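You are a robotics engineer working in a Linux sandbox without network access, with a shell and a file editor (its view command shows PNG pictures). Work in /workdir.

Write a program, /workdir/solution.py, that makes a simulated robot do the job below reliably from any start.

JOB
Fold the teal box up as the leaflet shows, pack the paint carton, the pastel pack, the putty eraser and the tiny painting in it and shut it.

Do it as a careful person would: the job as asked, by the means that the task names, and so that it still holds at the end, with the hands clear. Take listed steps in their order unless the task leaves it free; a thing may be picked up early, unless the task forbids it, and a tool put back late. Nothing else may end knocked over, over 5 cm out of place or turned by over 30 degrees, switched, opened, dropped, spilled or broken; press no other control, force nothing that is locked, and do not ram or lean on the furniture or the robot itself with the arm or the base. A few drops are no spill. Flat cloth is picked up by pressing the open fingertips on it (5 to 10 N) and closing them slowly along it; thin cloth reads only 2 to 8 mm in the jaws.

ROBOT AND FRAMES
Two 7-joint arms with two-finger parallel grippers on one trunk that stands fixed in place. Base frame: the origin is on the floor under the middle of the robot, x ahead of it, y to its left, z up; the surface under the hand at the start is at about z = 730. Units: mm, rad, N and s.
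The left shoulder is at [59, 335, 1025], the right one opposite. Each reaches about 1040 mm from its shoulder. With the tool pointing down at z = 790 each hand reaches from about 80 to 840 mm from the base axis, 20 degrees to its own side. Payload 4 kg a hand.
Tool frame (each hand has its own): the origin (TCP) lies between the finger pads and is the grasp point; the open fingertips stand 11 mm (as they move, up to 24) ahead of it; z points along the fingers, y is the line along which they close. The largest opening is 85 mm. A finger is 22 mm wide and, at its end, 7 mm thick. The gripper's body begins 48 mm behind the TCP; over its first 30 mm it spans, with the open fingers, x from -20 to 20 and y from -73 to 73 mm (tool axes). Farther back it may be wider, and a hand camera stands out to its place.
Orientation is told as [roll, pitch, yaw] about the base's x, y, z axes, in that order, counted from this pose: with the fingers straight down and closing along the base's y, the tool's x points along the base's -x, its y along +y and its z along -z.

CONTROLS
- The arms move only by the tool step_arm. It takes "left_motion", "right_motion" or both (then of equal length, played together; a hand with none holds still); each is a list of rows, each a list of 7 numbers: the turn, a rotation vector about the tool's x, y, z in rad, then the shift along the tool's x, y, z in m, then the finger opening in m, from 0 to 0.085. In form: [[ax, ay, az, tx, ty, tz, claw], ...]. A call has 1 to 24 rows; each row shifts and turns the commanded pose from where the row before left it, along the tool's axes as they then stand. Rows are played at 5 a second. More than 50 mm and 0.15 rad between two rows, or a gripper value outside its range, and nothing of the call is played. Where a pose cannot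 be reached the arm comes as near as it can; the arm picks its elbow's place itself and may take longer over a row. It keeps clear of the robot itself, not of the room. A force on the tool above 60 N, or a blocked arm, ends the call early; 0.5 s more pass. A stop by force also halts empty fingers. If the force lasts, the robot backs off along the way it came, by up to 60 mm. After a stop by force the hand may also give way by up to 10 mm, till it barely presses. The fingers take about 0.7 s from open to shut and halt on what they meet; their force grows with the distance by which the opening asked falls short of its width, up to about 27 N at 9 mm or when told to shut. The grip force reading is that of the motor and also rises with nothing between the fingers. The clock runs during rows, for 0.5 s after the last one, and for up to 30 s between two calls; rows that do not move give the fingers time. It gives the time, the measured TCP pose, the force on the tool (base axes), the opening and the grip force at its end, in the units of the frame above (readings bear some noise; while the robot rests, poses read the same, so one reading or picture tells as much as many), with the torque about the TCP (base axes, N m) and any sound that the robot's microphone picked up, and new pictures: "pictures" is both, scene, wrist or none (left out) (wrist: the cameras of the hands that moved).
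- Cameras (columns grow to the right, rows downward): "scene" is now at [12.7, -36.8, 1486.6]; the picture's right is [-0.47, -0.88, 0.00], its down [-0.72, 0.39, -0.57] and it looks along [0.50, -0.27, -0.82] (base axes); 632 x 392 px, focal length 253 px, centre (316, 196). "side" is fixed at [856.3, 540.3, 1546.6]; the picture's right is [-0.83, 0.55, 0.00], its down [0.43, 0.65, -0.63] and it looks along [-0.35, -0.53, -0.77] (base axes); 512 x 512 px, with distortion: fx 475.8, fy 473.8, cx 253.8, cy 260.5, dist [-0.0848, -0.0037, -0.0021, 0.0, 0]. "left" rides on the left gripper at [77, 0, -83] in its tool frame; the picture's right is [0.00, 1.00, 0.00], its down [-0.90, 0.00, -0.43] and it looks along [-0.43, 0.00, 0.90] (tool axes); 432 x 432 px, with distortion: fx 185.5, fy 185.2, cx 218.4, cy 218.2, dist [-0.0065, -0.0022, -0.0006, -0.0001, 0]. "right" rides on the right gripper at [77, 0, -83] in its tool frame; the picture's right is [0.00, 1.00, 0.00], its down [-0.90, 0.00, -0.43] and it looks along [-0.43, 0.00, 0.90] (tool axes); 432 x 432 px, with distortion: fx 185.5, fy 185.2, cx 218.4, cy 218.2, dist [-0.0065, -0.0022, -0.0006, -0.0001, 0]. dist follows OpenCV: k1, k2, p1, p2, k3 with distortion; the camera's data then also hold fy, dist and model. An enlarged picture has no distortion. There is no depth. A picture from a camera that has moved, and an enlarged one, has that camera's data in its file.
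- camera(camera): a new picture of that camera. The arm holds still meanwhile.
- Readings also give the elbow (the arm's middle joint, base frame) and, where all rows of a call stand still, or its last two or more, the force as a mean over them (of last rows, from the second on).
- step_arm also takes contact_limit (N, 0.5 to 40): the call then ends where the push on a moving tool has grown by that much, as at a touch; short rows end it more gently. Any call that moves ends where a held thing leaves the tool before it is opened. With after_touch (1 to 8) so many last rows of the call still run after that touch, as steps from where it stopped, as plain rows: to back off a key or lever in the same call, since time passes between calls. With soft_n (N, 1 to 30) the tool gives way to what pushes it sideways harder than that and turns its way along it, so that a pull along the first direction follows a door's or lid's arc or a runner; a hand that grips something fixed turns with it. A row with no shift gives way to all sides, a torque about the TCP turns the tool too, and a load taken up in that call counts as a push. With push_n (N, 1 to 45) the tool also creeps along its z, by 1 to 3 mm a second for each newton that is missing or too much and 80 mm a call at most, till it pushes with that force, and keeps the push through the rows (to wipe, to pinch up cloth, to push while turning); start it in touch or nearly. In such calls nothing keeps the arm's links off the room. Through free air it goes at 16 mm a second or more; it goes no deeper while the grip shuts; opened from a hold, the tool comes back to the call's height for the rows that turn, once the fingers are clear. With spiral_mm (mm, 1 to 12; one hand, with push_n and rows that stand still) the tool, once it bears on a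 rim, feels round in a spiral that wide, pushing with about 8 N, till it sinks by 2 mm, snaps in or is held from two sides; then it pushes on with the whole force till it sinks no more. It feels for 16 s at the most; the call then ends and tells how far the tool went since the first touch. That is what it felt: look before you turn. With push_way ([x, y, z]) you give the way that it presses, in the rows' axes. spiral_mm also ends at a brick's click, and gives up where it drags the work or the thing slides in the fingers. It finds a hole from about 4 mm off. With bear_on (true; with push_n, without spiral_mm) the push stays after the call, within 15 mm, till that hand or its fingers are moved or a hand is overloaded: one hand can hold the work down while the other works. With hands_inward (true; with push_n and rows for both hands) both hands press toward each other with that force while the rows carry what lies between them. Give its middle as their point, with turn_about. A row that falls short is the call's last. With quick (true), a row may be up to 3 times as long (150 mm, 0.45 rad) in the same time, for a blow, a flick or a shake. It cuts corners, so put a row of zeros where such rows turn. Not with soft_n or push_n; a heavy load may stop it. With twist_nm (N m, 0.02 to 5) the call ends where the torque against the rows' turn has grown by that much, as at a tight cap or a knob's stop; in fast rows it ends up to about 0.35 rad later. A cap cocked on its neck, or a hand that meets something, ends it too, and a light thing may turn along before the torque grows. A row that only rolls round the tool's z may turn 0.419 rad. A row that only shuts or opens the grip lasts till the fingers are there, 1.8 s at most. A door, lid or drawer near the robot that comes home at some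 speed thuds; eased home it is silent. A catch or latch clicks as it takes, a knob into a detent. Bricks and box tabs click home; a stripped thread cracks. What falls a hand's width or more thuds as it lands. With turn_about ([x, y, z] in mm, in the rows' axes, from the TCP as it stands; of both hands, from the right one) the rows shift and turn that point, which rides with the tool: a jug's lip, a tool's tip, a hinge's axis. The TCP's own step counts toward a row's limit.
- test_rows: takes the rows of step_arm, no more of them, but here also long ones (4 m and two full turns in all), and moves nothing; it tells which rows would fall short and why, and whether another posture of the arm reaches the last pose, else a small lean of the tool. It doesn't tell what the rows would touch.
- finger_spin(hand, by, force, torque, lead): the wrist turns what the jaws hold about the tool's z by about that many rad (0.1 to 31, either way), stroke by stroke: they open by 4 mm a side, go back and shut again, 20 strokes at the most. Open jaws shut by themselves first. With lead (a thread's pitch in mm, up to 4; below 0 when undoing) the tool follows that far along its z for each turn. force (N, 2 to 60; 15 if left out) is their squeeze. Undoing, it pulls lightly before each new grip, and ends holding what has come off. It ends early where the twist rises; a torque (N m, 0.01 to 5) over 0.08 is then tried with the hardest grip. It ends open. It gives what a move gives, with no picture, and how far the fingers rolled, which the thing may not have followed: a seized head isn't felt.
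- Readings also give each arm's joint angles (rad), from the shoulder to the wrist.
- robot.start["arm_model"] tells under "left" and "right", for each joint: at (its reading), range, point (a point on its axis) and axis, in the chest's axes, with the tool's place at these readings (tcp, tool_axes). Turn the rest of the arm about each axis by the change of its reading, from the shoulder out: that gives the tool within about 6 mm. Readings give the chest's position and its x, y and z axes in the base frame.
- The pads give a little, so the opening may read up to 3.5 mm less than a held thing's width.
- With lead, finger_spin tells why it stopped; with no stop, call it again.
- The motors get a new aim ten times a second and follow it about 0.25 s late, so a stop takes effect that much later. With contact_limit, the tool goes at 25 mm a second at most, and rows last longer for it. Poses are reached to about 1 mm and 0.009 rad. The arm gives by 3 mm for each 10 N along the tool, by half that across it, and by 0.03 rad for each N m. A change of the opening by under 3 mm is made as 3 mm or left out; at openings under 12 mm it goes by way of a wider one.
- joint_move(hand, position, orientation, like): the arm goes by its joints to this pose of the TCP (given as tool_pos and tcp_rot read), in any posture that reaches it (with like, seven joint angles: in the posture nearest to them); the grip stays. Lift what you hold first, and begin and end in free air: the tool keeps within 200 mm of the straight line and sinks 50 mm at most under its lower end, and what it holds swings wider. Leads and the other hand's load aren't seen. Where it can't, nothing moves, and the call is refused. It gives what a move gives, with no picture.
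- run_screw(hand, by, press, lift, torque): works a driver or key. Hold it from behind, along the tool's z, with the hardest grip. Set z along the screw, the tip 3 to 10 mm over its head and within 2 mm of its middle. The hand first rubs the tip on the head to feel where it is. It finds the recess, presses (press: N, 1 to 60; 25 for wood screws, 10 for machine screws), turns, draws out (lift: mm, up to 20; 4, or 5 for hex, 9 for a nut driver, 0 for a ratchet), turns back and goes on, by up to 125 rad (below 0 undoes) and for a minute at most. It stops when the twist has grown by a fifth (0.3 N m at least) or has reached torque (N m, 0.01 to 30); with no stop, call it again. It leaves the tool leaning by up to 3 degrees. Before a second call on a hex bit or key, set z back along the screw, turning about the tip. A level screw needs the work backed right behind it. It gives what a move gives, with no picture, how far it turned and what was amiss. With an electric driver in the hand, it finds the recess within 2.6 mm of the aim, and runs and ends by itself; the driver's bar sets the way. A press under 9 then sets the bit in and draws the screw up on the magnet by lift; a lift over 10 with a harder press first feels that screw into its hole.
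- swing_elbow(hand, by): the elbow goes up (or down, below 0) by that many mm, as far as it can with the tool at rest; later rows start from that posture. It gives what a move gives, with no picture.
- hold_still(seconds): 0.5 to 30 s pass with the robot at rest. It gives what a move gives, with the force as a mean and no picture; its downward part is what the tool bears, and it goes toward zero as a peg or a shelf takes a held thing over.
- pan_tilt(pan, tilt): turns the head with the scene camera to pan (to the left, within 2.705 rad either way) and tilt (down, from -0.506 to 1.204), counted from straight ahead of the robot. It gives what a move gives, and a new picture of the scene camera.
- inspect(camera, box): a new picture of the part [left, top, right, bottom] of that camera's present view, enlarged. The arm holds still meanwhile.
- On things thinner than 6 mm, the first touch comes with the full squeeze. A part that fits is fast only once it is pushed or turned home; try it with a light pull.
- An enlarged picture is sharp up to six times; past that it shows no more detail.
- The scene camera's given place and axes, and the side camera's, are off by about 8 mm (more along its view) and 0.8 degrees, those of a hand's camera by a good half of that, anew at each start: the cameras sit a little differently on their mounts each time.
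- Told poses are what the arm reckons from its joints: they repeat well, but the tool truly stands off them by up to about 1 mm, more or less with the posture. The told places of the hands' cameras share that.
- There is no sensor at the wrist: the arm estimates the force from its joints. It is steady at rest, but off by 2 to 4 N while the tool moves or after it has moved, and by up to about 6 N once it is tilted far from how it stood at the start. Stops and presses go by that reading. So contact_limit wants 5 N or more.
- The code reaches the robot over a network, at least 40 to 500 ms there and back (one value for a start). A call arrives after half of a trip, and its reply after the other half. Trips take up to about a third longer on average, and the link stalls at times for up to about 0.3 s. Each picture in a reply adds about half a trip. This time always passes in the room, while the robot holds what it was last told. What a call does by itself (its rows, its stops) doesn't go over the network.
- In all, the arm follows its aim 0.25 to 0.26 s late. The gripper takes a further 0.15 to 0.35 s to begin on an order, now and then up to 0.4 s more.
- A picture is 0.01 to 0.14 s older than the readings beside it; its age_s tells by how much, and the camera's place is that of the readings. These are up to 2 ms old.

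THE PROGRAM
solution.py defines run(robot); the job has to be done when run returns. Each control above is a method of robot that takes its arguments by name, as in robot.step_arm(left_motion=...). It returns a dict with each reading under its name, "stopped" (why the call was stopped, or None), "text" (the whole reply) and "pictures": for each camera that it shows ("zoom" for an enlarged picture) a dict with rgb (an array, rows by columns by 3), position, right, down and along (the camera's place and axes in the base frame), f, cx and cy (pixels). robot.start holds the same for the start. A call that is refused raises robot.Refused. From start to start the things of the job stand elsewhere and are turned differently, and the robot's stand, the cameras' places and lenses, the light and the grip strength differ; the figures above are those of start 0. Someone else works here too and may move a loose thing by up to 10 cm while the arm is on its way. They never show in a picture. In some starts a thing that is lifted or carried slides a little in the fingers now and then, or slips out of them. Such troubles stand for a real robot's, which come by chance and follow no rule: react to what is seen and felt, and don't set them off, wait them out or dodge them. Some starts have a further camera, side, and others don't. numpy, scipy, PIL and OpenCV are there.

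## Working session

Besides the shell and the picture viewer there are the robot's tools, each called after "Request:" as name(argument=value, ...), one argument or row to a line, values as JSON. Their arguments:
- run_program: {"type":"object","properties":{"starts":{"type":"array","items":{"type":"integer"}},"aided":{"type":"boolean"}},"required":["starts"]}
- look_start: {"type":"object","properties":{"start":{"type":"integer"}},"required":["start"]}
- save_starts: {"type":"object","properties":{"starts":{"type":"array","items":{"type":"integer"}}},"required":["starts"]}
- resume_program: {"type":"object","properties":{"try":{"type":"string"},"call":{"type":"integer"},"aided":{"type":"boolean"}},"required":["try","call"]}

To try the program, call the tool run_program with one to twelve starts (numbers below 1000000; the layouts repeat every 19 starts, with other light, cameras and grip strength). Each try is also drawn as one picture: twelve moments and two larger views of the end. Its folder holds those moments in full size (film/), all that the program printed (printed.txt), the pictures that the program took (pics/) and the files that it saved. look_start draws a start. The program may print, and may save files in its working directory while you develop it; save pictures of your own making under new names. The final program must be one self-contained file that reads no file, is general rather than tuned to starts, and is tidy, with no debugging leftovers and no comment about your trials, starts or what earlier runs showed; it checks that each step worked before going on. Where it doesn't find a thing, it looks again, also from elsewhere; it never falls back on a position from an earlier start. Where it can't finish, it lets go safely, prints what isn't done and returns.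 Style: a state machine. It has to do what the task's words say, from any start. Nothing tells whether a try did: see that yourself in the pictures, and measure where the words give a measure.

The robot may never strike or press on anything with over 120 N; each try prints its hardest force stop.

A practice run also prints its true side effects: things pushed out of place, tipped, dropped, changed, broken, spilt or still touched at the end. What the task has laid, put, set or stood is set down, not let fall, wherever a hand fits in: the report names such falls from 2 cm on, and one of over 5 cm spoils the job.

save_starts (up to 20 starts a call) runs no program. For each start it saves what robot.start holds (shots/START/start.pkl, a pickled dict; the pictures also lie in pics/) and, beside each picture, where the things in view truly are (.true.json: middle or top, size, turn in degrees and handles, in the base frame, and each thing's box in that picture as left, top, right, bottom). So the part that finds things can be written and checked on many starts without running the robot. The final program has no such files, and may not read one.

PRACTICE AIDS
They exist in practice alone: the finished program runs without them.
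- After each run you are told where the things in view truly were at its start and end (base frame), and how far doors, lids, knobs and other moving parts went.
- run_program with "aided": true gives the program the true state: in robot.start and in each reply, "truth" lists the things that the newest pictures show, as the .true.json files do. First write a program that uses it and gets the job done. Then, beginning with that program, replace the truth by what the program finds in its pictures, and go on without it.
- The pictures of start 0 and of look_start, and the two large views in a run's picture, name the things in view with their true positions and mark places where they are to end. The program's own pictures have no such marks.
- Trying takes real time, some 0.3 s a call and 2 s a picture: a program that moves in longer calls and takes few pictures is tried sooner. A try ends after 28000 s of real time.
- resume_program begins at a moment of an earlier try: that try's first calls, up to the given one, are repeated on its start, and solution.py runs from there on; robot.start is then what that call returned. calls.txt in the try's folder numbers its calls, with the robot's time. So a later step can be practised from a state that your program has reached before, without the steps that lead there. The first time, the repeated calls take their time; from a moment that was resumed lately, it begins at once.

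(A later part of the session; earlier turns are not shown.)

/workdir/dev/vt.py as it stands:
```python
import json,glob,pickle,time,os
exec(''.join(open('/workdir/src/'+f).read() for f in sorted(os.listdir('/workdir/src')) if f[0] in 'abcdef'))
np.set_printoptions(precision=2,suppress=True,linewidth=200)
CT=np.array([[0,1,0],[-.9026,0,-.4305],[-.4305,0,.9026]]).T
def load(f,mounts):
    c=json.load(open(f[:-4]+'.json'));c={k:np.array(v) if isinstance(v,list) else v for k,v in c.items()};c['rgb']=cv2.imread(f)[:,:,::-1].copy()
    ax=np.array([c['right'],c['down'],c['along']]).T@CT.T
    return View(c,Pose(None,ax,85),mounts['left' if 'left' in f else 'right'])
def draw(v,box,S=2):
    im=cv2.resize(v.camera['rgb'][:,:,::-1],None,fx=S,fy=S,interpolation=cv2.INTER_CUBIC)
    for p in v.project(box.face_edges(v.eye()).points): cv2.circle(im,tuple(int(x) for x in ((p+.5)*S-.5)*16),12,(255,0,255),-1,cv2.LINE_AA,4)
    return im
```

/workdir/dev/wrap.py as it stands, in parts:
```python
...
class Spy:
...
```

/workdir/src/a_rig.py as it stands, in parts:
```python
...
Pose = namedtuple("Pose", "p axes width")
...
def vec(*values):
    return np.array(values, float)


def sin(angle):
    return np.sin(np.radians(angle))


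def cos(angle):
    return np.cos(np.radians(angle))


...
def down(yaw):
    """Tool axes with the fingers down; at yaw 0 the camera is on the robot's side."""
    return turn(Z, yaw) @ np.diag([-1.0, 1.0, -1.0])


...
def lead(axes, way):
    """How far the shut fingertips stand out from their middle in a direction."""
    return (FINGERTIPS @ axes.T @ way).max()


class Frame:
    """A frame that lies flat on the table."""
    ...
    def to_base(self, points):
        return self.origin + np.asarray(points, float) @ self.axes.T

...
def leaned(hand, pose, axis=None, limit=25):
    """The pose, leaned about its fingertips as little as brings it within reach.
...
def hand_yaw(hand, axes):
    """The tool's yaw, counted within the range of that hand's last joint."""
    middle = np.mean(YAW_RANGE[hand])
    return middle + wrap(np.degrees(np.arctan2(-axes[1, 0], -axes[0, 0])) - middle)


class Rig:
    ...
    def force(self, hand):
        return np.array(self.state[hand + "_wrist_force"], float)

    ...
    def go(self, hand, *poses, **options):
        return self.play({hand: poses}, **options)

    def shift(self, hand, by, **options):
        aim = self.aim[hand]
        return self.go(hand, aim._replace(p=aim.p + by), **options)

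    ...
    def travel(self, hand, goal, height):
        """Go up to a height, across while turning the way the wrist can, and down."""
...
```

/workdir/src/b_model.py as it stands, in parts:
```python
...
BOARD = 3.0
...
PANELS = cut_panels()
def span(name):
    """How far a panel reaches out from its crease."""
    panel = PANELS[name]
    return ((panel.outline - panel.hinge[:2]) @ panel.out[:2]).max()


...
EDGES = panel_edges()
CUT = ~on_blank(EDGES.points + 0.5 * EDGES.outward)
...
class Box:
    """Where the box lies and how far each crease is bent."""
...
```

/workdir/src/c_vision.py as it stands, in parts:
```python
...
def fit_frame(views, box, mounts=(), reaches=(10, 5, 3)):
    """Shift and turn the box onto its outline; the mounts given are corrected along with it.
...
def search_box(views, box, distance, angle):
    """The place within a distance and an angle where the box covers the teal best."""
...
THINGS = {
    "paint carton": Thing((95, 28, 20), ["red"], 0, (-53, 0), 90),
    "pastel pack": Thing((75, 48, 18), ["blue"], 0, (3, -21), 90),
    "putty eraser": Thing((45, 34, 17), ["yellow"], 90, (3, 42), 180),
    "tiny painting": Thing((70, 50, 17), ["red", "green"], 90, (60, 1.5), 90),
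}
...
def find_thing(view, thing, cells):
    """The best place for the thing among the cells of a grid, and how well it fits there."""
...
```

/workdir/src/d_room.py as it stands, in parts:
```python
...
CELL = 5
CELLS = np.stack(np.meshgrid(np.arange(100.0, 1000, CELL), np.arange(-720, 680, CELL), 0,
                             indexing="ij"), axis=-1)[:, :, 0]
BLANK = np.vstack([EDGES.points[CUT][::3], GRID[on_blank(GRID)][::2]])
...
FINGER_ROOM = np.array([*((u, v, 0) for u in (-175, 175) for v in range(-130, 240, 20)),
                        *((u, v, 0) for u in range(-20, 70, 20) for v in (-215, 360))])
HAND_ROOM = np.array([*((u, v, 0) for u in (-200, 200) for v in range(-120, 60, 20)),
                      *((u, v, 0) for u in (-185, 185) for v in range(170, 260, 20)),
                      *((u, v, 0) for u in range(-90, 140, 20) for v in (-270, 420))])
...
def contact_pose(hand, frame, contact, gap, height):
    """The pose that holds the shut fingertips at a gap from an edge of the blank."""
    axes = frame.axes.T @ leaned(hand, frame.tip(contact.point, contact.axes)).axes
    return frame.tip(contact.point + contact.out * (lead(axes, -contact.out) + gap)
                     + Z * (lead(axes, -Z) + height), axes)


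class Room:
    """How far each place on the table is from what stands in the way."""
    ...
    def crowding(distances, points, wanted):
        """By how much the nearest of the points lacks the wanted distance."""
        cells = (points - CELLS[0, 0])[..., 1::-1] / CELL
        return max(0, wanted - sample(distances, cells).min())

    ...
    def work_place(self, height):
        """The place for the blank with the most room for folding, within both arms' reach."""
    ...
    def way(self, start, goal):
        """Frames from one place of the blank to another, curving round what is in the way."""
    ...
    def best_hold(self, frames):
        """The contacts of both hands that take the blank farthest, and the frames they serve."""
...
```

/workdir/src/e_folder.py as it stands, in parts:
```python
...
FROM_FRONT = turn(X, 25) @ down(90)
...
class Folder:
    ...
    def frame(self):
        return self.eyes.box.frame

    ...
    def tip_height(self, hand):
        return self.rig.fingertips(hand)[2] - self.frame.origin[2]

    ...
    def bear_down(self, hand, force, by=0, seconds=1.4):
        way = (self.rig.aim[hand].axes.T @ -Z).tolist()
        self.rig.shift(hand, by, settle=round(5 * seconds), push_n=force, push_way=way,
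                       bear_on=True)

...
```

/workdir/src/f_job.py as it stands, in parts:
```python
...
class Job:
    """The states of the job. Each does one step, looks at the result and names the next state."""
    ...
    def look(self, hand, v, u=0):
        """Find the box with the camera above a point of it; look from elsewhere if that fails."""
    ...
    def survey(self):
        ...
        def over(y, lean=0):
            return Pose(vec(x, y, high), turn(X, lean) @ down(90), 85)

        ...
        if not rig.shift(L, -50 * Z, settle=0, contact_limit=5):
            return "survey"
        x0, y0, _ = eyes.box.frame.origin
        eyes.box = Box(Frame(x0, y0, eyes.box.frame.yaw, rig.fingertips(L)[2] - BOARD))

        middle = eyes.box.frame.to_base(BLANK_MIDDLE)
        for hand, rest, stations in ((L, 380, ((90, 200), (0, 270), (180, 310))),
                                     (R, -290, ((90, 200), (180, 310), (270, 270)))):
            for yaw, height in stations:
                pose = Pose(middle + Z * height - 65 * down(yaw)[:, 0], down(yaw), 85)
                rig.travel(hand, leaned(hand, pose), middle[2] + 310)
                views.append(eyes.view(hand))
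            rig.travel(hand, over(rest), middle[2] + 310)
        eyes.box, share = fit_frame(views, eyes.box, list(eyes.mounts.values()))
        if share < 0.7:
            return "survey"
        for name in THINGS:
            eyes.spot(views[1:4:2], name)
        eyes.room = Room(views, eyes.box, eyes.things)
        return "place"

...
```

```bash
        self.folder.lift(L, "flap", down(0), 90)
        self.eyes.box = self.eyes.box.bent({"flap": 46})
        self.eyes.measure(self.look(L, 295), "flap", 0, 100)
        self.let_go(R)
        return "back_wall" if self.angles["flap"] > 30 else "flap"

    def back_wall(self):
        self.hold(R, (0, -25), 85, 30)
        self.folder.raise_back()
        self.folder.push_back()
        self.rig.wait(10)
        self.folder.leave_back()
        self.eyes.box = self.eyes.box.bent({"back wall": 40, "lid": 15})
        self.park(L)
        self.folder.release(R)
        self.eyes.measure(self.look(R, -30), "back wall", 0, 90)
        self.park(R)
        return "pack" if self.angles["back wall"] > 25 else "back_wall"

    def pack(self):
        waiting = [name for name in THINGS if name not in self.packed]
        if not waiting:
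            return "shut"
        name, rig, eyes, folder = waiting[0], self.rig, self.eyes, self.folder
        thing, table = THINGS[name], eyes.box.frame.origin[2]
        width = thing.size[1 if thing.grip_yaw == 0 else 0]
        self.look(R, -30)

        point, axes = eyes.room.best_grasp(name, eyes.things)
        hover = eyes.things[name].tip(point + 100 * Z, axes, 85)
        rig.travel(R, leaned(R, hover), table + 130)
        if eyes.spot([eyes.view(R)], name) < 0.6:
            return "pack"
        point, axes = eyes.room.best_grasp(name, eyes.things)
        found = eyes.things[name]
        grasp = leaned(R, found.tip(point + 5 * Z, axes, width), limit=8)
        opening = min(85, width + 16)
        rig.travel(R, Pose(grasp.p + 30 * Z, grasp.axes, opening), table + 100)
        if rig.shift(R, -30 * Z, settle=0, contact_limit=8):
            rig.shift(R, 60 * Z)
            return "pack"
        rig.grip(R, width - 9, settle=4)
        if abs(rig.width(R) - width) > 5:
            rig.grip(R, opening)
            rig.shift(R, 60 * Z)
            return "pack"

        box = eyes.box.frame
        held = Pose(found.from_base(grasp.p), found.axes.T @ grasp.axes, width - 9)
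        slots = [Frame(*box.to_base((*thing.slot, 0))[:2], box.yaw + thing.slot_yaw + flip,
                       table + BOARD) for flip in (0, 180)]
        poses = [Pose(slot.to_base(held.p), slot.axes @ held.axes, held.width) for slot in slots]
        goal = min(poses, key=lambda pose: abs(hand_yaw(R, pose.axes) - 135))
        rig.carrying = True
        rig.shift(R, 70 * Z, step=15)
        before = goal._replace(p=goal.p + box.axes @ vec(0, -170, 67))
        rig.travel(R, before, 0)
        rig.go(R, goal._replace(p=goal.p + 67 * Z), step=25)
        rig.go(R, goal._replace(p=goal.p + 25 * Z), step=8, contact_limit=8, settle=0)
        rig.shift(R, -27 * Z, settle=0, contact_limit=5)
        rig.carrying = False
        rig.grip(R, min(85, width + 10), settle=4)
        rig.shift(R, 90 * Z, step=15)
        self.packed.append(name)
        del eyes.things[name]
        return "pack"

    def shut(self):
        folder, rig = self.folder, self.rig
        self.look(R, -30)
        folder.travel(R, folder.at((0, -110, 38), FROM_FRONT), 100)
        rig.go(R, folder.at((0, -93, 38), FROM_FRONT), step=8)
        folder.push_back()
        folder.roll_lid()
        rig.go(R, folder.at((0, -103, 38), FROM_FRONT), step=1.5)
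        rig.go(R, folder.at((0, -135, 45), FROM_FRONT))
        self.eyes.box = self.eyes.box.bent({"back wall": 90, "lid": 68})
        self.look(R, -150)
        folder.tuck_flap()
        folder.press_lid()
        self.park(L)
        self.eyes.box = self.eyes.box.bent({"back wall": 90, "lid": 90, "flap": 90})
        self.eyes.measure(self.look(R, -30), "lid", 0, 95)
        self.park(R)
        return "done" if self.angles["lid"] > 85 else "shut"


def run(robot):
    job = Job(robot)
    state = "survey"
    while state != "done":
        job.visits[state] += 1
        if job.visits[state] > 8:
            print("stuck in", state)
            return
        state = getattr(job, state)()
E
cat > dev/wrap.py <<'E'


# ================= DEV WRAPPER
import pickle, base64, traceback, zlib
np.set_printoptions(precision=1, suppress=True, linewidth=200)
PIV={'back wall':(0,81.5),'front wall':(0,-81.6),'right side':(101.5,0),'left side':(-101.5,0)}
TN={'lid flap':'flap','left lid wing':'left wing','right lid wing':'right wing'}
AB=lambda n:''.join(w[0] for w in n.split()).upper()+('e' if 'ear' in n else 'g' if 'wing' in n else '')
class D: truth={};ang={};frame=None;log=[];old={};rob=None;ncall=0;things={}
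def absorb(r):
    th={x['name']:x for x in r.get('truth',[])};D.truth=th
    for n,x in th.items():
        if 'now' in x: D.ang[TN.get(n[9:],n[9:])]=x['now']
        if n in THINGS: D.things[n]=x
    D.frame=None
    if 'teal box' in th:
        b=th['teal box'];P=[b['centre'][:2]];M=[(0,0)]
        for n,m in PIV.items():
            if 'teal box '+n in th: P.append(th['teal box '+n]['pivot'][:2]);M.append(m)
        P=np.array(P);M=np.array(M,float);yaw=b['yaw']
        if len(P)>2:
            p=P-P.mean(0);m=M-M.mean(0);yaw=np.degrees(np.arctan2((m[:,0]*p[:,1]-m[:,1]*p[:,0]).sum(),(m*p).sum()))
        D.frame=Frame(*(P.mean(0)-turn(Z,yaw)[:2,:2]@M.mean(0)),yaw,730)
def changes():
    s=' '.join(f'{AB(n)}={a:.0f}' for n,a in D.ang.items() if abs(a-D.old.get(n,0))>1.5)
    D.old.update({n:a for n,a in D.ang.items() if abs(a-D.old.get(n,0))>1.5});return s
class Spy:
    def __init__(s,r): s._r=r;s.start=r.start;s.Refused=r.Refused
    def __getattr__(s,n):
        f=getattr(s._r,n)
        def g(**k):
            D.ncall+=1;r=f(**k)
            if 'truth' in r and r.get('pictures'): absorb(r)
            if r.get('stopped') and 'as much as' not in r['stopped']: print('   STOP',D.ncall,r['stopped'][:150])
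            for l in r['text'].split('\n'):
                if l and n not in('camera','inspect') and not l.startswith(('time','left_','right_','chest','head','left joints','right joints','stopped','stops so')): print('   NOTE',D.ncall,l[:200])
            return r
        return g
_view=Eyes.view;_track=Eyes.track;_measure=Eyes.measure;_spot=Eyes.spot
def view(s,hand):
    v=_view(s,hand)
    D.log.append(dict(call=D.ncall,hand=hand,cam={k:(x if k!='rgb' else cv2.imencode('.png',x)[1]) for k,x in v.camera.items()},tool=tuple(s.rig.pose(hand)),mount=v.mount.copy(),est=(*s.box.frame.origin,s.box.frame.yaw),angles=dict(s.box.angles),true=None if D.frame is None else (*D.frame.origin,D.frame.yaw),tang=dict(D.ang),things=dict(D.things),state=D.state))
    return v
def err(f):
    return 'no truth' if D.frame is None else f'err {D.frame.from_base(f.origin)[:2]} {wrap(f.yaw-D.frame.yaw):.1f}'
def track(s,v,*a,**k):
    f0=s.box.frame;ok=_track(s,v,*a,**k);f=s.box.frame
    print(f'  track #{D.ncall} {ok} sh {fit_frame([v],s.box,reaches=(3,))[1]:.2f} at {f.origin[:2]} {f.yaw:.1f} moved {f0.from_base(f.origin)[:2]} {err(f)} | {changes()}')
    if AID_FRAME and D.frame is not None and (not ok or np.linalg.norm(D.frame.from_base(f.origin)[:2])>2.5): s.box=s.box.placed(D.frame);ok=True
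    return ok
def measure(s,v,name,*a,**k):
    r=_measure(s,v,name,*a,**k);print(f'  measure {name} {r:.0f} true {D.ang.get(name)}')
    if AID_ANGLE and name in D.ang: s.box=s.box.bent({n:a for n,a in D.ang.items()});r=D.ang[name]
    return r
def spot(s,views,name,*a,**k):
    q=_spot(s,views,name,*a,**k);f=s.things.get(name);t=D.things.get(name)
    print(f'  spot {name} q {q:.2f}',None if f is None else (f.origin[:2],round(f.yaw)),'' if f is None or t is None else f"err {f.origin[:2]-t['centre'][:2]} {wrap(f.yaw-t['yaw'],180):.1f}")
    return q
Eyes.view=view;Eyes.track=track;Eyes.measure=measure;Eyes.spot=spot
def show(rig,fr,tag):
    print(f'  {tag:>11} #{D.ncall}',*(f"{h[0]} {fr.from_base(rig.fingertips(h))} F{rig.force(h)@fr.axes} w{rig.width(h):.0f} el{rig.state[h+'_elbow'][1]:.0f} |" for h in(L,R)),end=' ')
def traced(name):
    f=getattr(Folder,name)
    def g(s,*a,**k):
        r=f(s,*a,**k);show(s.rig,s.frame,name)
        if PEEK and name in PEEK: D.rob.camera(camera='scene');print(changes(),'' if D.frame is None else s.frame.from_base(D.frame.origin)[:2],end='')
        print();return r
    setattr(Folder,name,g)
def snapshot(job):
    e=job.eyes;f=lambda fr:(*fr.origin[:2],fr.yaw,fr.origin[2])
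    return zlib.compress(pickle.dumps(dict(job={k:v for k,v in vars(job).items() if k not in('rig','eyes','folder')},mounts=e.mounts,frame=f(e.box.frame),angles=e.box.angles,things={n:f(x) for n,x in e.things.items()},room=None if e.room is None else {k:(v.astype(np.int16) if isinstance(v,np.ndarray) else v) for k,v in vars(e.room).items()},w={h:job.rig.aim[h].width for h in(L,R)},ang=D.ang,ncall=D.ncall,state=D.state)))
def restore(job,blob):
    d=pickle.loads(zlib.decompress(base64.b64decode(blob)));e=job.eyes;vars(job).update(d['job']);e.mounts=d['mounts'];e.box=Box(Frame(*d['frame']),d['angles']);e.things={n:Frame(*x) for n,x in d['things'].items()}
    if d['room']: e.room=Room.__new__(Room);vars(e.room).update({k:(v.astype(float) if isinstance(v,np.ndarray) else v) for k,v in d['room'].items()})
    for h in(L,R): job.rig.aim[h]=job.rig.aim[h]._replace(width=d['w'][h])
    D.ang=d['ang'];D.ncall=d['ncall'];return d['state']
def run(robot):
    D.rob=robot=Spy(robot);absorb(robot.start)
    for n in TRACE: traced(n)
    job=Job(robot);D.state='survey'
    if RESUME: D.state=restore(job,RESUME)
    try:
        while D.state not in('done',STOP_AT):
            open(f'snap_{D.ncall:04d}_{D.state}.bin','wb').write(snapshot(job))
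            job.visits[D.state]+=1
            print(f'== {D.state} #{D.ncall} t{job.rig.state["time"]:.0f}')
            if job.visits[D.state]>MAXV: break
            D.state=getattr(job,D.state)()
        open(f'snap_{D.ncall:04d}_{D.state}.bin','wb').write(snapshot(job))
    except Exception: print(traceback.format_exc()[-900:])
    print('END',D.state,f'#{D.ncall} t{job.rig.state["time"]:.0f}',' '.join(f'{AB(n)}={a:.0f}' for n,a in D.ang.items()))
    pickle.dump(D.log,open('views.pkl','wb'))
AID_FRAME=AID_ANGLE=True;RESUME=None;STOP_AT=None;MAXV=7
TRACE='hold slide lift bend swing_ear pinch raise_front roll_front seat_front raise_back push_back leave_back roll_lid tuck_flap press_lid'.split()
PEEK='lift raise_front roll_front raise_back push_back roll_lid tuck_flap'.split()
E
cat > build.sh <<'E'
#!/bin/bash
# build.sh final | dev [python lines] ; SNAP=file resumes
cd /workdir
if [ "$1" = final ]; then cat src/*.py > solution.py; else
cat src/*.py dev/wrap.py > solution.py; echo "$2" >> solution.py
[ -n "$SNAP" ] && echo "RESUME='$(base64 -w0 $SNAP)'" >> solution.py; fi
python3 -c "import ast;ast.parse(open('solution.py').read())" && python3 -c "exec(open('solution.py').read())"
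E
chmod +x build.sh; ./build.sh dev; sed -i "s/in 'abcd'/in 'abcdef'/" dev/vt.py
```

```text
(no output)
```

```bash
cd /workdir; cat >> dev/vt.py <<'E'
def drawroom(room,box,things={}):
    im=np.zeros(room.from_any.shape+(3,),np.uint8);im[room.from_any>0]=(90,140,190);im[(room.from_any<=0)&(room.from_tall>0)]=(0,0,255)
    S=2;im=cv2.resize(im,None,fx=S,fy=S,interpolation=cv2.INTER_NEAREST)
    px=lambda p:tuple(int(v) for v in ((p-CELLS[0,0])[1::-1]/CELL*S+S/2))
    def outline(f,c):
        for p in f.to_base(EDGES.points[CUT]): cv2.circle(im,px(p),0,c,-1)
    t=time.time();goal=room.work_place(730);t1=time.time()-t;f=box.frame;outline(f,(255,255,0));outline(goal,(0,255,0))
    for p in goal.to_base(HAND_ROOM): cv2.circle(im,px(p),1,(255,255,255),-1)
    cv2.line(im,px(vec(room.edge,-700,0)),px(vec(room.edge,700,0)),(0,0,0))
    msg=f'edge {room.edge} start {f.origin[:2].round()} {f.yaw:.0f} goal {goal.origin[:2]} {goal.yaw} crowd {room.crowding(room.from_any,goal.to_base(np.vstack([BLANK,FINGER_ROOM])),15):.0f} {room.crowding(room.from_tall,goal.to_base(HAND_ROOM),15):.0f} ({t1:.1f}s)'
    for i in range(3):
        t=time.time();w=room.way(f,goal);c,fr=room.best_hold(w)
        msg+=f'\n   hold {[(h[0],x.point[:2].round(),round(hand_yaw(h,f.axes@x.axes))) for h,x in c.items()]} n={len(fr)} crowd {max(room.crowding(room.from_any,x.to_base(BLANK),20) for x in fr[1:]):.0f} ({time.time()-t:.1f}s)'
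        for x in fr:
            for h in c: cv2.circle(im,px(contact_pose(h,x,c[h],0,0).p),1,(255,0,0) if h==L else (255,0,255),-1)
        if len(fr)==17: break
        f=fr[-1];outline(f,(0,255,255))
    print(msg);return im[::-1,::-1]
E
cat > /tmp/t1.py <<'E'
exec(open('/workdir/dev/vt.py').read())
ims=[]
for s in (20,30,31):
    mounts={L:np.zeros(6),R:np.zeros(6)}
    fs=sorted(f for f in glob.glob(f'/workdir/runs/038_start{s}/pics/*.png') if ('left' in f or 'right' in f) and '000_' not in f)[:10]
    vs=[load(f,mounts) for f in fs]
    box,sh=fit_frame(vs[:4],search_box(vs[:4],Box(Frame(470,30,0,730)),200,180),list(mounts.values()))
    box,sh2=fit_frame(vs,box,list(mounts.values()));print(s,sh,sh2)
    things={}
    for n,t in THINGS.items():
        f,q=max((find_thing(v,t,CELLS+730*Z) for v in vs[1:4:2]),key=lambda x:x[1]);print('  ',n,round(q,2),f and f.origin)
        if q>.2: things[n]=f
    room=Room(vs,box,things);ims.append(drawroom(room,box))
cv2.imwrite('/tmp/o.png',np.hstack(ims))
E
time python3 /tmp/t1.py
```

```text
20 0.9400510204081632 0.9450041981528128
   paint carton 0.7 [ 511. -327.  730.]
   pastel pack 0.76 [ 509.5 -237.   730. ]
   putty eraser 0.66 [ 567.5 -135.5  730. ]
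   tiny painting 0.79 [ 748.5 -311.5  730. ]
edge 300.0 start [501. 121.] 147 goal [470. 100.] 0 crowd 0 0 (0.3s)
   hold [('l', array([150.,  60.]), 237), ('r', array([-150.,   60.]), 237)] n=15 crowd 1 (0.3s)
   hold [('l', array([  0., 322.]), 108), ('r', array([   0., -182.]), 108)] n=17 crowd 0 (0.4s)
30 0.9694960212201591 0.8773978315262719
   paint carton 0.36 [ 370.  -352.5  730. ]
   pastel pack 0.73 [ 299.5 -239.5  730. ]
   putty eraser 0.68 [ 408.  -225.5  730. ]
   tiny painting 0.75 [ 624.5 -407.   730. ]
edge 200.0 start [397.  16.] -2 goal [370.  30.] 0 crowd 0 0 (0.3s)
   hold [('l', array([  0., 322.]), 88), ('r', array([   0., -182.]), 88)] n=17 crowd 0 (0.3s)
31 0.9665809768637532 0.9606911447084233
   paint carton 0.64 [ 445.  -352.5  730. ]
   pastel pack 0.61 [ 639.5 -286.   730. ]
   putty eraser 0.62 [ 372.5 -164.   730. ]
   tiny painting 0.82 [ 468.  -244.5  730. ]
edge 300.0 start [488.  54.] 37 goal [470.  70.] 0 crowd 0 0 (0.3s)
   hold [('l', array([150.,  60.]), 127), ('r', array([-150.,   60.]), 127)] n=11 crowd 0 (0.3s)
   hold [('l', array([  0., 322.]), 104), ('r', array([   0., -182.]), 104)] n=17 crowd 0 (0.3s)
real	0m14.887s
user	0m15.821s
sys	0m0.739s
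```

View /tmp/o.png

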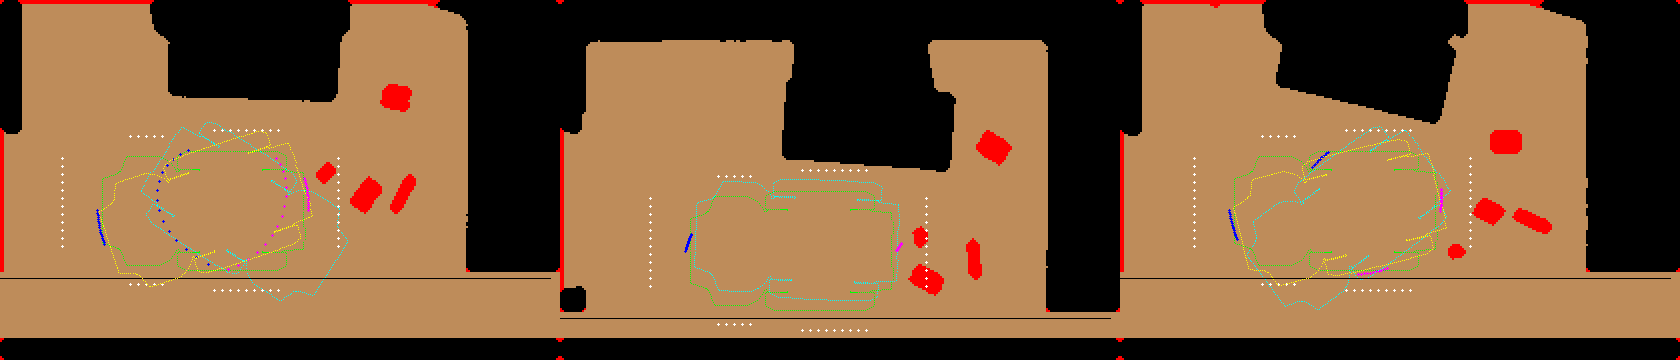

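Request:
run_program(
  starts=[38],
  aided=true,
)

```text
start 38: the program ran to its end; ended at 62 s after 21 calls; force stops 0; side effects: none; picture: runs/039_start38/film.png
truly, at the start (base frame, mm): teal box middle [501.0, 105.0, 731.0], turned -13.0 degrees; paint carton middle [368.0, -324.0, 740.0], turned 117.0 degrees; teal box inside top [501.0, 107.0, 733.0], turned -13.0 degrees; pastel pack middle [537.0, -263.0, 739.0], turned 101.0 degrees; putty eraser middle [642.0, -262.0, 738.0], turned -108.0 degrees; tiny painting middle [593.0, -140.0, 738.0], turned -158.0 degrees; teal box front wall middle [478.0, 2.0, 731.0], turned to -0.0 degrees (shut 90.0, open 0.0); teal box left side middle [378.0, 132.0, 731.0], turned to 0.0 degrees (shut 90.0, open 0.0); teal box wall top middle [472.0, -25.0, 731.0], turned to -0.0 degrees (shut 90.0, open 0.0); teal box left front ear middle [355.0, 28.0, 731.0], turned to -0.0 degrees (shut 90.0, open 0.0); teal box inner wall middle [466.0, -51.0, 731.0], turned to 0.0 degrees (shut 90.0, open 0.0); teal box back wall middle [524.0, 208.0, 731.0], turned to -0.0 degrees (shut 90.0, open 0.0); teal box right side middle [624.0, 78.0, 731.0], turned to 0.0 degrees (shut 90.0, open 0.0); teal box left back ear middle [401.0, 235.0, 731.0], turned to 0.0 degrees (shut 90.0, open 0.0); teal box right front ear middle [600.0, -27.0, 731.0], turned to -0.0 degrees (shut 90.0, open 0.0); teal box right back ear middle [646.0, 181.0, 731.0], turned to 0.0 degrees (shut 90.0, open 0.0)
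truly, at the end (base frame, mm): teal box middle [501.0, 105.0, 731.0], turned -13.0 degrees; paint carton middle [368.0, -324.0, 740.0], turned 117.0 degrees; teal box inside top [501.0, 107.0, 733.0], turned -13.0 degrees; pastel pack middle [537.0, -263.0, 739.0], turned 101.0 degrees; putty eraser middle [642.0, -262.0, 738.0], turned -108.0 degrees; tiny painting middle [593.0, -140.0, 738.0], turned -158.0 degrees; teal box back wall middle [524.0, 208.0, 732.0], turned to 0.0 degrees (shut 90.0, open 0.0); teal box lid middle [546.0, 307.0, 732.0], turned to -0.0 degrees (shut 90.0, open 0.0); teal box left back ear middle [401.0, 235.0, 732.0], turned to 0.0 degrees (shut 90.0, open 0.0); teal box right back ear middle [646.0, 181.0, 732.0], turned to 0.0 degrees (shut 90.0, open 0.0); teal box left lid wing middle [434.0, 335.0, 732.0], turned to -0.0 degrees (shut 90.0, open 0.0); teal box left side middle [378.0, 132.0, 732.0], turned to 0.0 degrees (shut 90.0, open 0.0); teal box right lid wing middle [659.0, 285.0, 732.0], turned to -0.0 degrees (shut 90.0, open 0.0); teal box right side middle [624.0, 78.0, 732.0], turned to 0.0 degrees (shut 90.0, open 0.0); teal box lid flap middle [567.0, 400.0, 731.0], turned to 0.0 degrees (shut 90.0, open 0.0); teal box front wall middle [478.0, 2.0, 731.0], turned to -0.0 degrees (shut 90.0, open 0.0)
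truly, parts that move: teal box front wall turns from 90 (shut) to 0 (open) degrees: -0 at the start, -0 to -0 on the way, -0 at the end; teal box left side turns from 90 (shut) to 0 (open) degrees: 0 at the start, 0 to 0 on the way, 0 at the end; teal box wall top turns from 90 (shut) to 0 (open) degrees: -0 at the start, -0 to -0 on the way, -0 at the end; teal box left front ear turns from 90 (shut) to 0 (open) degrees: -0 at the start, -0 to -0 on the way, -0 at the end; teal box inner wall turns from 90 (shut) to 0 (open) degrees: 0 at the start, 0 to 0 on the way, -0 at the end; teal box back wall turns from 90 (shut) to 0 (open) degrees: -0 at the start, -0 to -0 on the way, 0 at the end; teal box right side turns from 90 (shut) to 0 (open) degrees: 0 at the start, 0 to 0 on the way, 0 at the end; teal box left back ear turns from 90 (shut) to 0 (open) degrees: 0 at the start, 0 to 0 on the way, 0 at the end
== survey #0 t0
   NOTE 21 right hand out of reach, approached as far as the arm can: row 15 (row 15: joint 4 at its end (1 is at the shoulder); short by 30.0 mm and 0.0 rad)
Traceback (most recent call last):
  File "solution.py", line 1516, in run
    D.state=getattr(job,D.state)()
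            ~~~~~~~~~~~~~~~~~~~~^^
  File "solution.py", line 1229, in survey
    rig.travel(hand, leaned(hand, pose), middle[2] + 310)
    ~~~~~~~~~~^^^^^^^^^^^^^^^^^^^^^^^^^^^^^^^^^^^^^^^^^^^
  File "solution.py", line 249, in travel
    self.go(hand, *path, goal._replace(p=above[1]), goal)
    ~~~~~~~^^^^^^^^^^^^^^^^^^^^^^^^^^^^^^^^^^^^^^^^^^^^^^
  File "solution.py", line 228, in go
    return self.play({hand: poses}, **options)
           ~~~~~~~~~^^^^^^^^^^^^^^^^^^^^^^^^^^
  File "solution.py", line 224, in play
    raise Jam(stopped or "a pose is out of reach")
<run_path>.Jam: a pose is out of reach

END survey #21 t62 FW=-0 LS=0 WT=-0 LFEe=-0 IW=0 BW=0 RS=0 LBEe=0 RFEe=-0 RBEe=0 LWg=-0 F=0 L=-0 RWg=-0
```

```bash
cd /workdir; python3 - <<'E'
s=open('src/a_rig.py').read()
s=s.replace('''        self.go(hand, *path, goal._replace(p=above[1]), goal)
''','''        path.append(goal._replace(p=above[1]))
        self.go(hand, *(leaned(hand, pose) for pose in path), goal)
''')
open('src/a_rig.py','w').write(s)
s=open('src/f_job.py').read()
s=s.replace('''            for yaw, height in stations:
                pose = Pose(middle + Z * height - 65 * down(yaw)[:, 0], down(yaw), 85)
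                rig.travel(hand, leaned(hand, pose), middle[2] + 310)
''','''            target = middle + Y * np.sign(rest) * 50
            for yaw, height in stations:
                pose = Pose(target + Z * height - 65 * down(yaw)[:, 0], down(yaw), 85)
                rig.travel(hand, leaned(hand, pose), middle[2] + 240)
''').replace("rig.travel(hand, over(rest), middle[2] + 310)","rig.travel(hand, over(rest), middle[2] + 240)")
open('src/f_job.py','w').write(s)
E
./build.sh dev
```

```text
(no output)
```

Request:
run_program(
  starts=[38],
  aided=true,
)

```text
start 38: the program ran to its end; ended at 201 s after 82 calls; force stops 1, the hardest at 60 N; side effects: set box is still touched; picture: runs/040_start38/film.png
truly, at the start (base frame, mm): teal box middle [501.0, 105.0, 731.0], turned -13.0 degrees; paint carton middle [368.0, -324.0, 740.0], turned 117.0 degrees; teal box inside top [501.0, 107.0, 733.0], turned -13.0 degrees; pastel pack middle [537.0, -263.0, 739.0], turned 101.0 degrees; putty eraser middle [642.0, -262.0, 738.0], turned -108.0 degrees; tiny painting middle [593.0, -140.0, 738.0], turned -158.0 degrees; teal box front wall middle [478.0, 2.0, 731.0], turned to -0.0 degrees (shut 90.0, open 0.0); teal box left side middle [378.0, 132.0, 731.0], turned to 0.0 degrees (shut 90.0, open 0.0); teal box wall top middle [472.0, -25.0, 731.0], turned to -0.0 degrees (shut 90.0, open 0.0); teal box left front ear middle [355.0, 28.0, 731.0], turned to -0.0 degrees (shut 90.0, open 0.0); teal box inner wall middle [466.0, -51.0, 731.0], turned to 0.0 degrees (shut 90.0, open 0.0); teal box back wall middle [524.0, 208.0, 731.0], turned to -0.0 degrees (shut 90.0, open 0.0); teal box right side middle [624.0, 78.0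, 731.0], turned to 0.0 degrees (shut 90.0, open 0.0); teal box left back ear middle [401.0, 235.0, 731.0], turned to 0.0 degrees (shut 90.0, open 0.0); teal box right front ear middle [600.0, -27.0, 731.0], turned to -0.0 degrees (shut 90.0, open 0.0); teal box right back ear middle [646.0, 181.0, 731.0], turned to 0.0 degrees (shut 90.0, open 0.0)
truly, at the end (base frame, mm): teal box middle [480.0, 70.0, 731.0], turned 0.0 degrees; paint carton middle [368.0, -324.0, 740.0], turned 117.0 degrees; teal box inside top [480.0, 72.0, 733.0], turned 0.0 degrees; pastel pack middle [537.0, -263.0, 739.0], turned 101.0 degrees; putty eraser middle [642.0, -262.0, 738.0], turned -108.0 degrees; tiny painting middle [593.0, -140.0, 738.0], turned -158.0 degrees; teal box left side middle [355.0, 71.0, 735.0], turned to 8.3 degrees (shut 90.0, open 0.0); teal box right side middle [584.0, 70.0, 756.0], turned to 84.6 degrees (shut 90.0, open 0.0); teal box front wall middle [480.0, -36.0, 732.0], turned to 0.5 degrees (shut 90.0, open 0.0); teal box left front ear middle [354.0, -37.0, 735.0], turned to -0.0 degrees (shut 90.0, open 0.0); teal box left back ear middle [355.0, 176.0, 735.0], turned to 0.2 degrees (shut 90.0, open 0.0); teal box back wall middle [480.0, 176.0, 731.0], turned to -0.0 degrees (shut 90.0, open 0.0); teal box right front ear middle [587.0, -38.0, 755.0], turned to -6.9 degrees (shut 90.0, open 0.0); teal box wall top middle [479.0, -63.0, 732.0], turned to -0.1 degrees (shut 90.0, open 0.0); teal box right back ear middle [587.0, 175.0, 755.0], turned to -6.9 degrees (shut 90.0, open 0.0); teal box inner wall middle [479.0, -90.0, 732.0], turned to -0.0 degrees (shut 90.0, open 0.0)
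truly, parts that move: teal box front wall turns from 90 (shut) to 0 (open) degrees: -0 at the start, -0 to 0.5 on the way, 0.5 at the end; teal box left side turns from 90 (shut) to 0 (open) degrees: 0 at the start, 0 to 8.3 on the way, 8.3 at the end; teal box wall top turns from 90 (shut) to 0 (open) degrees: -0 at the start, -0.1 to -0 on the way, -0.1 at the end; teal box left front ear turns from 90 (shut) to 0 (open) degrees: -0 at the start, -0 to -0 on the way, -0 at the end; teal box inner wall turns from 90 (shut) to 0 (open) degrees: 0 at the start, 0 to 0 on the way, -0 at the end; teal box back wall turns from 90 (shut) to 0 (open) degrees: -0 at the start, -0 to 0.1 on the way, -0 at the end; teal box right side turns from 90 (shut) to 0 (open) degrees: 0 at the start, 0 to 142.6 on the way, 84.6 at the end; teal box left back ear turns from 90 (shut) to 0 (open) degrees: 0 at the start, 0 to 0.2 on the way, 0.2 at the end
d [ 0.1 -0.6] err [-0.5 -0.3] 0.1 | 
== place #37 t98
== sides #37 t98
  track #39 True sh 0.96 at [470.   69.3] -0.2 moved [-0.1 -0. ] err [-0.6 -0.5] 0.3 | 
         hold #42 l [ 57.   80.  235.9] F[-0.3 -0.1 -1.2] w85 el351 | r [-54.2  -1.4   7.2] F[-2.8 -0.5 38.5] w55 el-115 | 
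  track #44 True sh 0.82 at [469.9  69.6] -0.2 moved [-0.2  0.2] err [-0.7 -0.3] 0.3 | 
         lift #52 l [162.8   0.7  47.2] F[-0.4 -1.2 -0.4] w0 el230 | r [-54.1  -1.5   7.2] F[-2.9 -0.3 38.5] w55 el-115 | RS=21 [0.7 0.5]
         bend #60 l [127.3  -0.7  78.9] F[-1.2  0.6 -0.2] w0 el235 | r [-54.   -1.4   7.2] F[-2.8 -0.1 38.3] w55 el-115 | 
  track #62 True sh 0.64 at [470.1  70.2] -0.1 moved [0.2 0.6] err [-0.5 -0. ] 0.4 | RS=85 RFEe=-7 RBEe=-7
  measure right side 84 true 84.9
   STOP 63 stopped in row 5 (right hand): the held thing left the tool; the commanded pose is now the measured one
== sides #66 t172
  track #68 True sh 0.95 at [471.8  68.5] 0.1 moved [ 1.7 -1.7] err [-0.6 -0.5] 0.5 | 
         hold #71 l [ 55.   81.7 235.6] F[-0.9 -0.8 -0.4] w85 el351 | r [34.9  0.4  7.3] F[-0.7 -2.  38.8] w54 el-118 | 
  track #73 True sh 0.79 at [472.1  68.8] 0.1 moved [0.3 0.2] err [-0.5 -0.7] 0.4 | 
         lift #79 l [-166.5    0.4   47.6] F[0.1 0.2 0. ] w0 el247 | r [36.3  1.1  7.1] F[-1.3 -0.5 38.7] w55 el-119 | LS=5 [3.3 0.8]
   STOP 82 stopped in row 10 (right hand): the force on the tool passed its limit at 60 N (the readings are from after the stop); the commanded pose is now the m
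~~~~~~~^^^^^^^^^^^^^^^^^^^^^^^^^^^^^^^^^^^^^^^^^^^^^^^^
                self.overbend(name, first, most), 12)
                ^^^^^^^^^^^^^^^^^^^^^^^^^^^^^^^^^^^^^
  File "solution.py", line 1495, in g
    r=f(s,*a,**k);show(s.rig,s.frame,name)
  File "solution.py", line 955, in bend
    self.follow(hand, path, step=8)
    ~~~~~~~~~~~^^^^^^^^^^^^^^^^^^^^
  File "solution.py", line 868, in follow
    self.rig.go(hand, *path, settle=2, **options)
    ~~~~~~~~~~~^^^^^^^^^^^^^^^^^^^^^^^^^^^^^^^^^^
  File "solution.py", line 228, in go
    return self.play({hand: poses}, **options)
           ~~~~~~~~~^^^^^^^^^^^^^^^^^^^^^^^^^^
  File "solution.py", line 224, in play
    raise Jam(stopped or "a pose is out of reach")
<run_path>.Jam: stopped in row 10 (right hand): the force on the tool passed its limit at 60 N (the readings are from after the stop); the commanded pose is now the measured one

END sides #82 t201 FW=0 LS=5 WT=-0 LFEe=0 IW=-0 BW=0 RS=85 LBEe=0 RFEe=-7 RBEe=-7 LWg=0 F=-0 L=-0 RWg=0
```

```bash
cd /workdir; wc -l solution.py src/*; sed -n 68,84p runs/040_start38/calls.txt | cut -c1-260; head -30 runs/040_start38/printed.txt | cut -c1-170; grep -n "pushed" -B2 -A4 runs/02[34]_start0/printed.txt | cut -c1-150 | head -40
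```

```text
  1526 solution.py
   264 src/a_rig.py
   138 src/b_model.py
   252 src/c_vision.py
   154 src/d_room.py
   290 src/e_folder.py
   332 src/f_job.py
  2956 total
68 173.5 s camera
69 176.9 s step_arm
70 179.2 s step_arm
71 180.6 s step_arm
72 182.2 s step_arm
73 182.5 s camera
74 186.2 s step_arm
75 187.7 s step_arm
76 189.3 s step_arm
77 190.5 s step_arm
78 193.9 s step_arm
79 196.2 s step_arm
80 196.5 s camera
81 198.4 s step_arm
82 201.1 s step_arm
== survey #0 t0
  spot paint carton q 0.67 (array([ 368., -326.]), -62) err [ 0. -2.] 0.5
  spot pastel pack q 0.70 (array([ 540., -264.]), -78) err [ 3. -1.] 1.0
  spot putty eraser q 0.51 (array([ 648. , -261.5]), 72) err [6.  0.5] -0.5
  spot tiny painting q 0.80 (array([ 594.5, -140. ]), 24) err [1.5 0. ] 1.5
== place #28 t76
        slide #34 l [-94.7 293.1 110.4] F[ 0.1 -0.5 -1. ] w0 el418 | r [  19.5 -236.5  110.5] F[ 1.   0.4 -0.7] w0 el-137 | 
  track #37 True sh 1.00 at [470.1  69.4] -0.2 moved [ 0.1 -0.6] err [-0.5 -0.3] 0.1 | 
== place #37 t98
== sides #37 t98
  track #39 True sh 0.96 at [470.   69.3] -0.2 moved [-0.1 -0. ] err [-0.6 -0.5] 0.3 | 
         hold #42 l [ 57.   80.  235.9] F[-0.3 -0.1 -1.2] w85 el351 | r [-54.2  -1.4   7.2] F[-2.8 -0.5 38.5] w55 el-115 | 
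  track #44 True sh 0.82 at [469.9  69.6] -0.2 moved [-0.2  0.2] err [-0.7 -0.3] 0.3 | 
         lift #52 l [162.8   0.7  47.2] F[-0.4 -1.2 -0.4] w0 el230 | r [-54.1  -1.5   7.2] F[-2.9 -0.3 38.5] w55 el-115 | RS=21 [0.7 0.5]
         bend #60 l [127.3  -0.7  78.9] F[-1.2  0.6 -0.2] w0 el235 | r [-54.   -1.4   7.2] F[-2.8 -0.1 38.3] w55 el-115 | 
  track #62 True sh 0.64 at [470.1  70.2] -0.1 moved [0.2 0.6] err [-0.5 -0. ] 0.4 | RS=85 RFEe=-7 RBEe=-7
  measure right side 84 true 84.9
   STOP 63 stopped in row 5 (right hand): the held thing left the tool; the commanded pose is now the measured one
== sides #66 t172
  track #68 True sh 0.95 at [471.8  68.5] 0.1 moved [ 1.7 -1.7] err [-0.6 -0.5] 0.5 | 
         hold #71 l [ 55.   81.7 235.6] F[-0.9 -0.8 -0.4] w85 el351 | r [34.9  0.4  7.3] F[-0.7 -2.  38.8] w54 el-118 | 
  track #73 True sh 0.79 at [472.1  68.8] 0.1 moved [0.3 0.2] err [-0.5 -0.7] 0.4 | 
         lift #79 l [-166.5    0.4   47.6] F[0.1 0.2 0. ] w0 el247 | r [36.3  1.1  7.1] F[-1.3 -0.5 38.7] w55 el-119 | LS=5 [3.3 0.8]
   STOP 82 stopped in row 10 (right hand): the force on the tool passed its limit at 60 N (the readings are from after the stop); the commanded pose is now the m
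~~~~~~~^^^^^^^^^^^^^^^^^^^^^^^^^^^^^^^^^^^^^^^^^^^^^^^^
                self.overbend(name, first, most), 12)
                ^^^^^^^^^^^^^^^^^^^^^^^^^^^^^^^^^^^^^
  File "solution.py", line 1495, in g
    r=f(s,*a,**k);show(s.rig,s.frame,name)
  File "solution.py", line 955, in bend
runs/023_start0/printed.txt-7-      held r t24 tip [45.7  1.2  2.8] e [0. 0. 0.] F [ 2.  -1.  36.8] w 86.1 el -86
runs/023_start0/printed.txt-8-           t24 box [481.2  94.8] -0.0 tilt 0 
runs/023_start0/printed.txt:9:    pushed l t32 tip [-160.3    0.9    0. ] e [ 8.2 -0.8 -0.1] F [-16.7   1.9   8.3] w 0.0 el 273
runs/023_start0/printed.txt-10-      over l t60 tip [-83.7   0.   21.2] e [ 5.4 -0.4 -1.3] F [-11.6   2.2   6.9] w 0.0 el 264
runs/023_start0/printed.txt-11-      over t60 box [481.2  94.8] -0.0 tilt 0 LB=-28 LS=147 LF=-28
runs/023_start0/printed.txt-12-      rest t64 box [481.8  95. ] 0.0 tilt 0 LB=-13 LS=88 LF=-13
runs/023_start0/printed.txt-13-      held l t78 tip [-45.3  -0.2   2.8] e [0. 0. 0.] F [-6.4  3.2 40. ] w 85.5 el 261
runs/023_start0/printed.txt-14-           t78 box [475.6  93.6] -0.3 tilt 0 
runs/023_start0/printed.txt:15:    pushed r t87 tip [154.  -21.3   2.2] e [-8.6  1.4 -2.6] F [14.7  3.  -1.6] w 0.0 el -80
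runs/023_start0/printed.txt-16-      over r t114 tip [ 80.2 -21.   20.7] e [-7.7  3.4 -5.6] F [ 7.5 -3.1  6.3] w 0.0 el -73
runs/023_start0/printed.txt-17-      over t114 box [475.6  93.6] -0.3 tilt 0 RB=-21 RS=144 RF=-21
runs/023_start0/printed.txt-18-      rest t118 box [475.8  93.4] -0.4 tilt 0 RB=-9 RS=86 RF=-9
runs/023_start0/printed.txt-19-      held l t130 tip [-0.3 49.8  8.5] e [0. 0. 0.] F [-1.3 -1.5 36.3] w 85.5 el 482
--
runs/023_start0/printed.txt-25-      over t181 box [475.4  94. ] -0.5 tilt 0 LS=81 LF=145
runs/023_start0/printed.txt-26-      rest t185 box [475.4  94.2] -0.5 tilt 0 LS=71 LF=84
runs/023_start0/printed.txt:27:    pushed r t200 tip [  -0.1 -186.6   -0.3] e [0.1 9.7 0.1] F [ -0.7 -12.6   3.9] w 0.0 el -130
runs/023_start0/printed.txt-28-    lifted t206 box [475.4  94.2] -0.5 tilt 0 WT=4 IW=8
runs/023_start0/printed.txt-29-           r t209 tip [  -0.3 -198.1    5.1] e [ 0.2  0.6 -0.1] F [-0.8  0.6  1.3] w 0.0 el -371
runs/023_start0/printed.txt-30-           r t217 tip [  0.  -68.7  57.8] e [ 0.   0.  -1.5] F [-0.3 -0.9  3.5] w 42.4 el -262
runs/023_start0/printed.txt-31-        70 t217 box [475.4  94.2] -0.5 tilt 0 LS=72 FW=83 WT=50 IW=24 LF=102 RF=90
```

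```bash
cd /workdir; ls runs/040_start38; cat > dev/y1.py <<'E'
def run(robot):
    D.rob=robot=Spy(robot);absorb(robot.start);job=Job(robot);D.state=restore(job,RESUME);f=job.folder;rig=job.rig
    def sh(t): show(rig,f.frame,t);print()
    job.look(L,80);hand=R;axes=FROM_FRONT
    f.travel(R,f.at((35,0,BOARD+2+lead(axes,-Z)),axes,50));sh('above');free=rig.force(R)
    f.bear_down(R,40);sh('down');drag=rig.force(R)-free+vec(-6,0,0)
    f.bear_down(R,40,drag*(.5,.5,0),.4);sh('bias');job.look(L,80)
    name='left side';axes=down(0);hand=L
    out, length = PANELS[name].out, span(name)
    crease = PANELS[name].hinge * (1, 1, 0) + out * lead(axes, -out)
    at=lambda d,h:f.at(crease + out * d + Z * h, axes)
    for N in(13,20):
        f.travel(hand, at(length + 6,5));sh('pre')
        rig.shift(hand, -9 * Z, settle=0, contact_limit=5);sh('touch')
        level, free, way = f.tip_height(hand), rig.force(hand), f.frame.axes @ out
        rig.go(hand, at(length - 4, level), step=5);sh('in')
        for _ in range(8):
            push, risen = (rig.force(hand) - free) @ way, max(0, f.tip_height(hand) - level)
            if push > N and risen < 0.7: break
            rig.shift(hand, -way * np.clip((N+1 - push) / 2, 0, 4) - Z * risen);sh('push')
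        start = rig.aim[hand]
        radius = length - (rig.pose(hand).p - start.p) @ way
        for a in(3,6,9,12,16,20,25):
            rig.go(hand,start._replace(p=start.p + radius * (way * (cos(a) - 1) + Z * sin(a))));show(rig,f.frame,str(a));robot.camera(camera='scene');print(changes())
        rig.go(hand,at(length+8,25));job.look(L,80)
E
SNAP=runs/040_start38/snap_0066_sides.bin ./build.sh dev "$(cat dev/y1.py)"
```

```text
calls.txt
film
film.png
pics
printed.txt
snap_0000_survey.bin
snap_0028_place.bin
snap_0037_place.bin
snap_0037_sides.bin
snap_0066_sides.bin
solution.py
views.pkl
```

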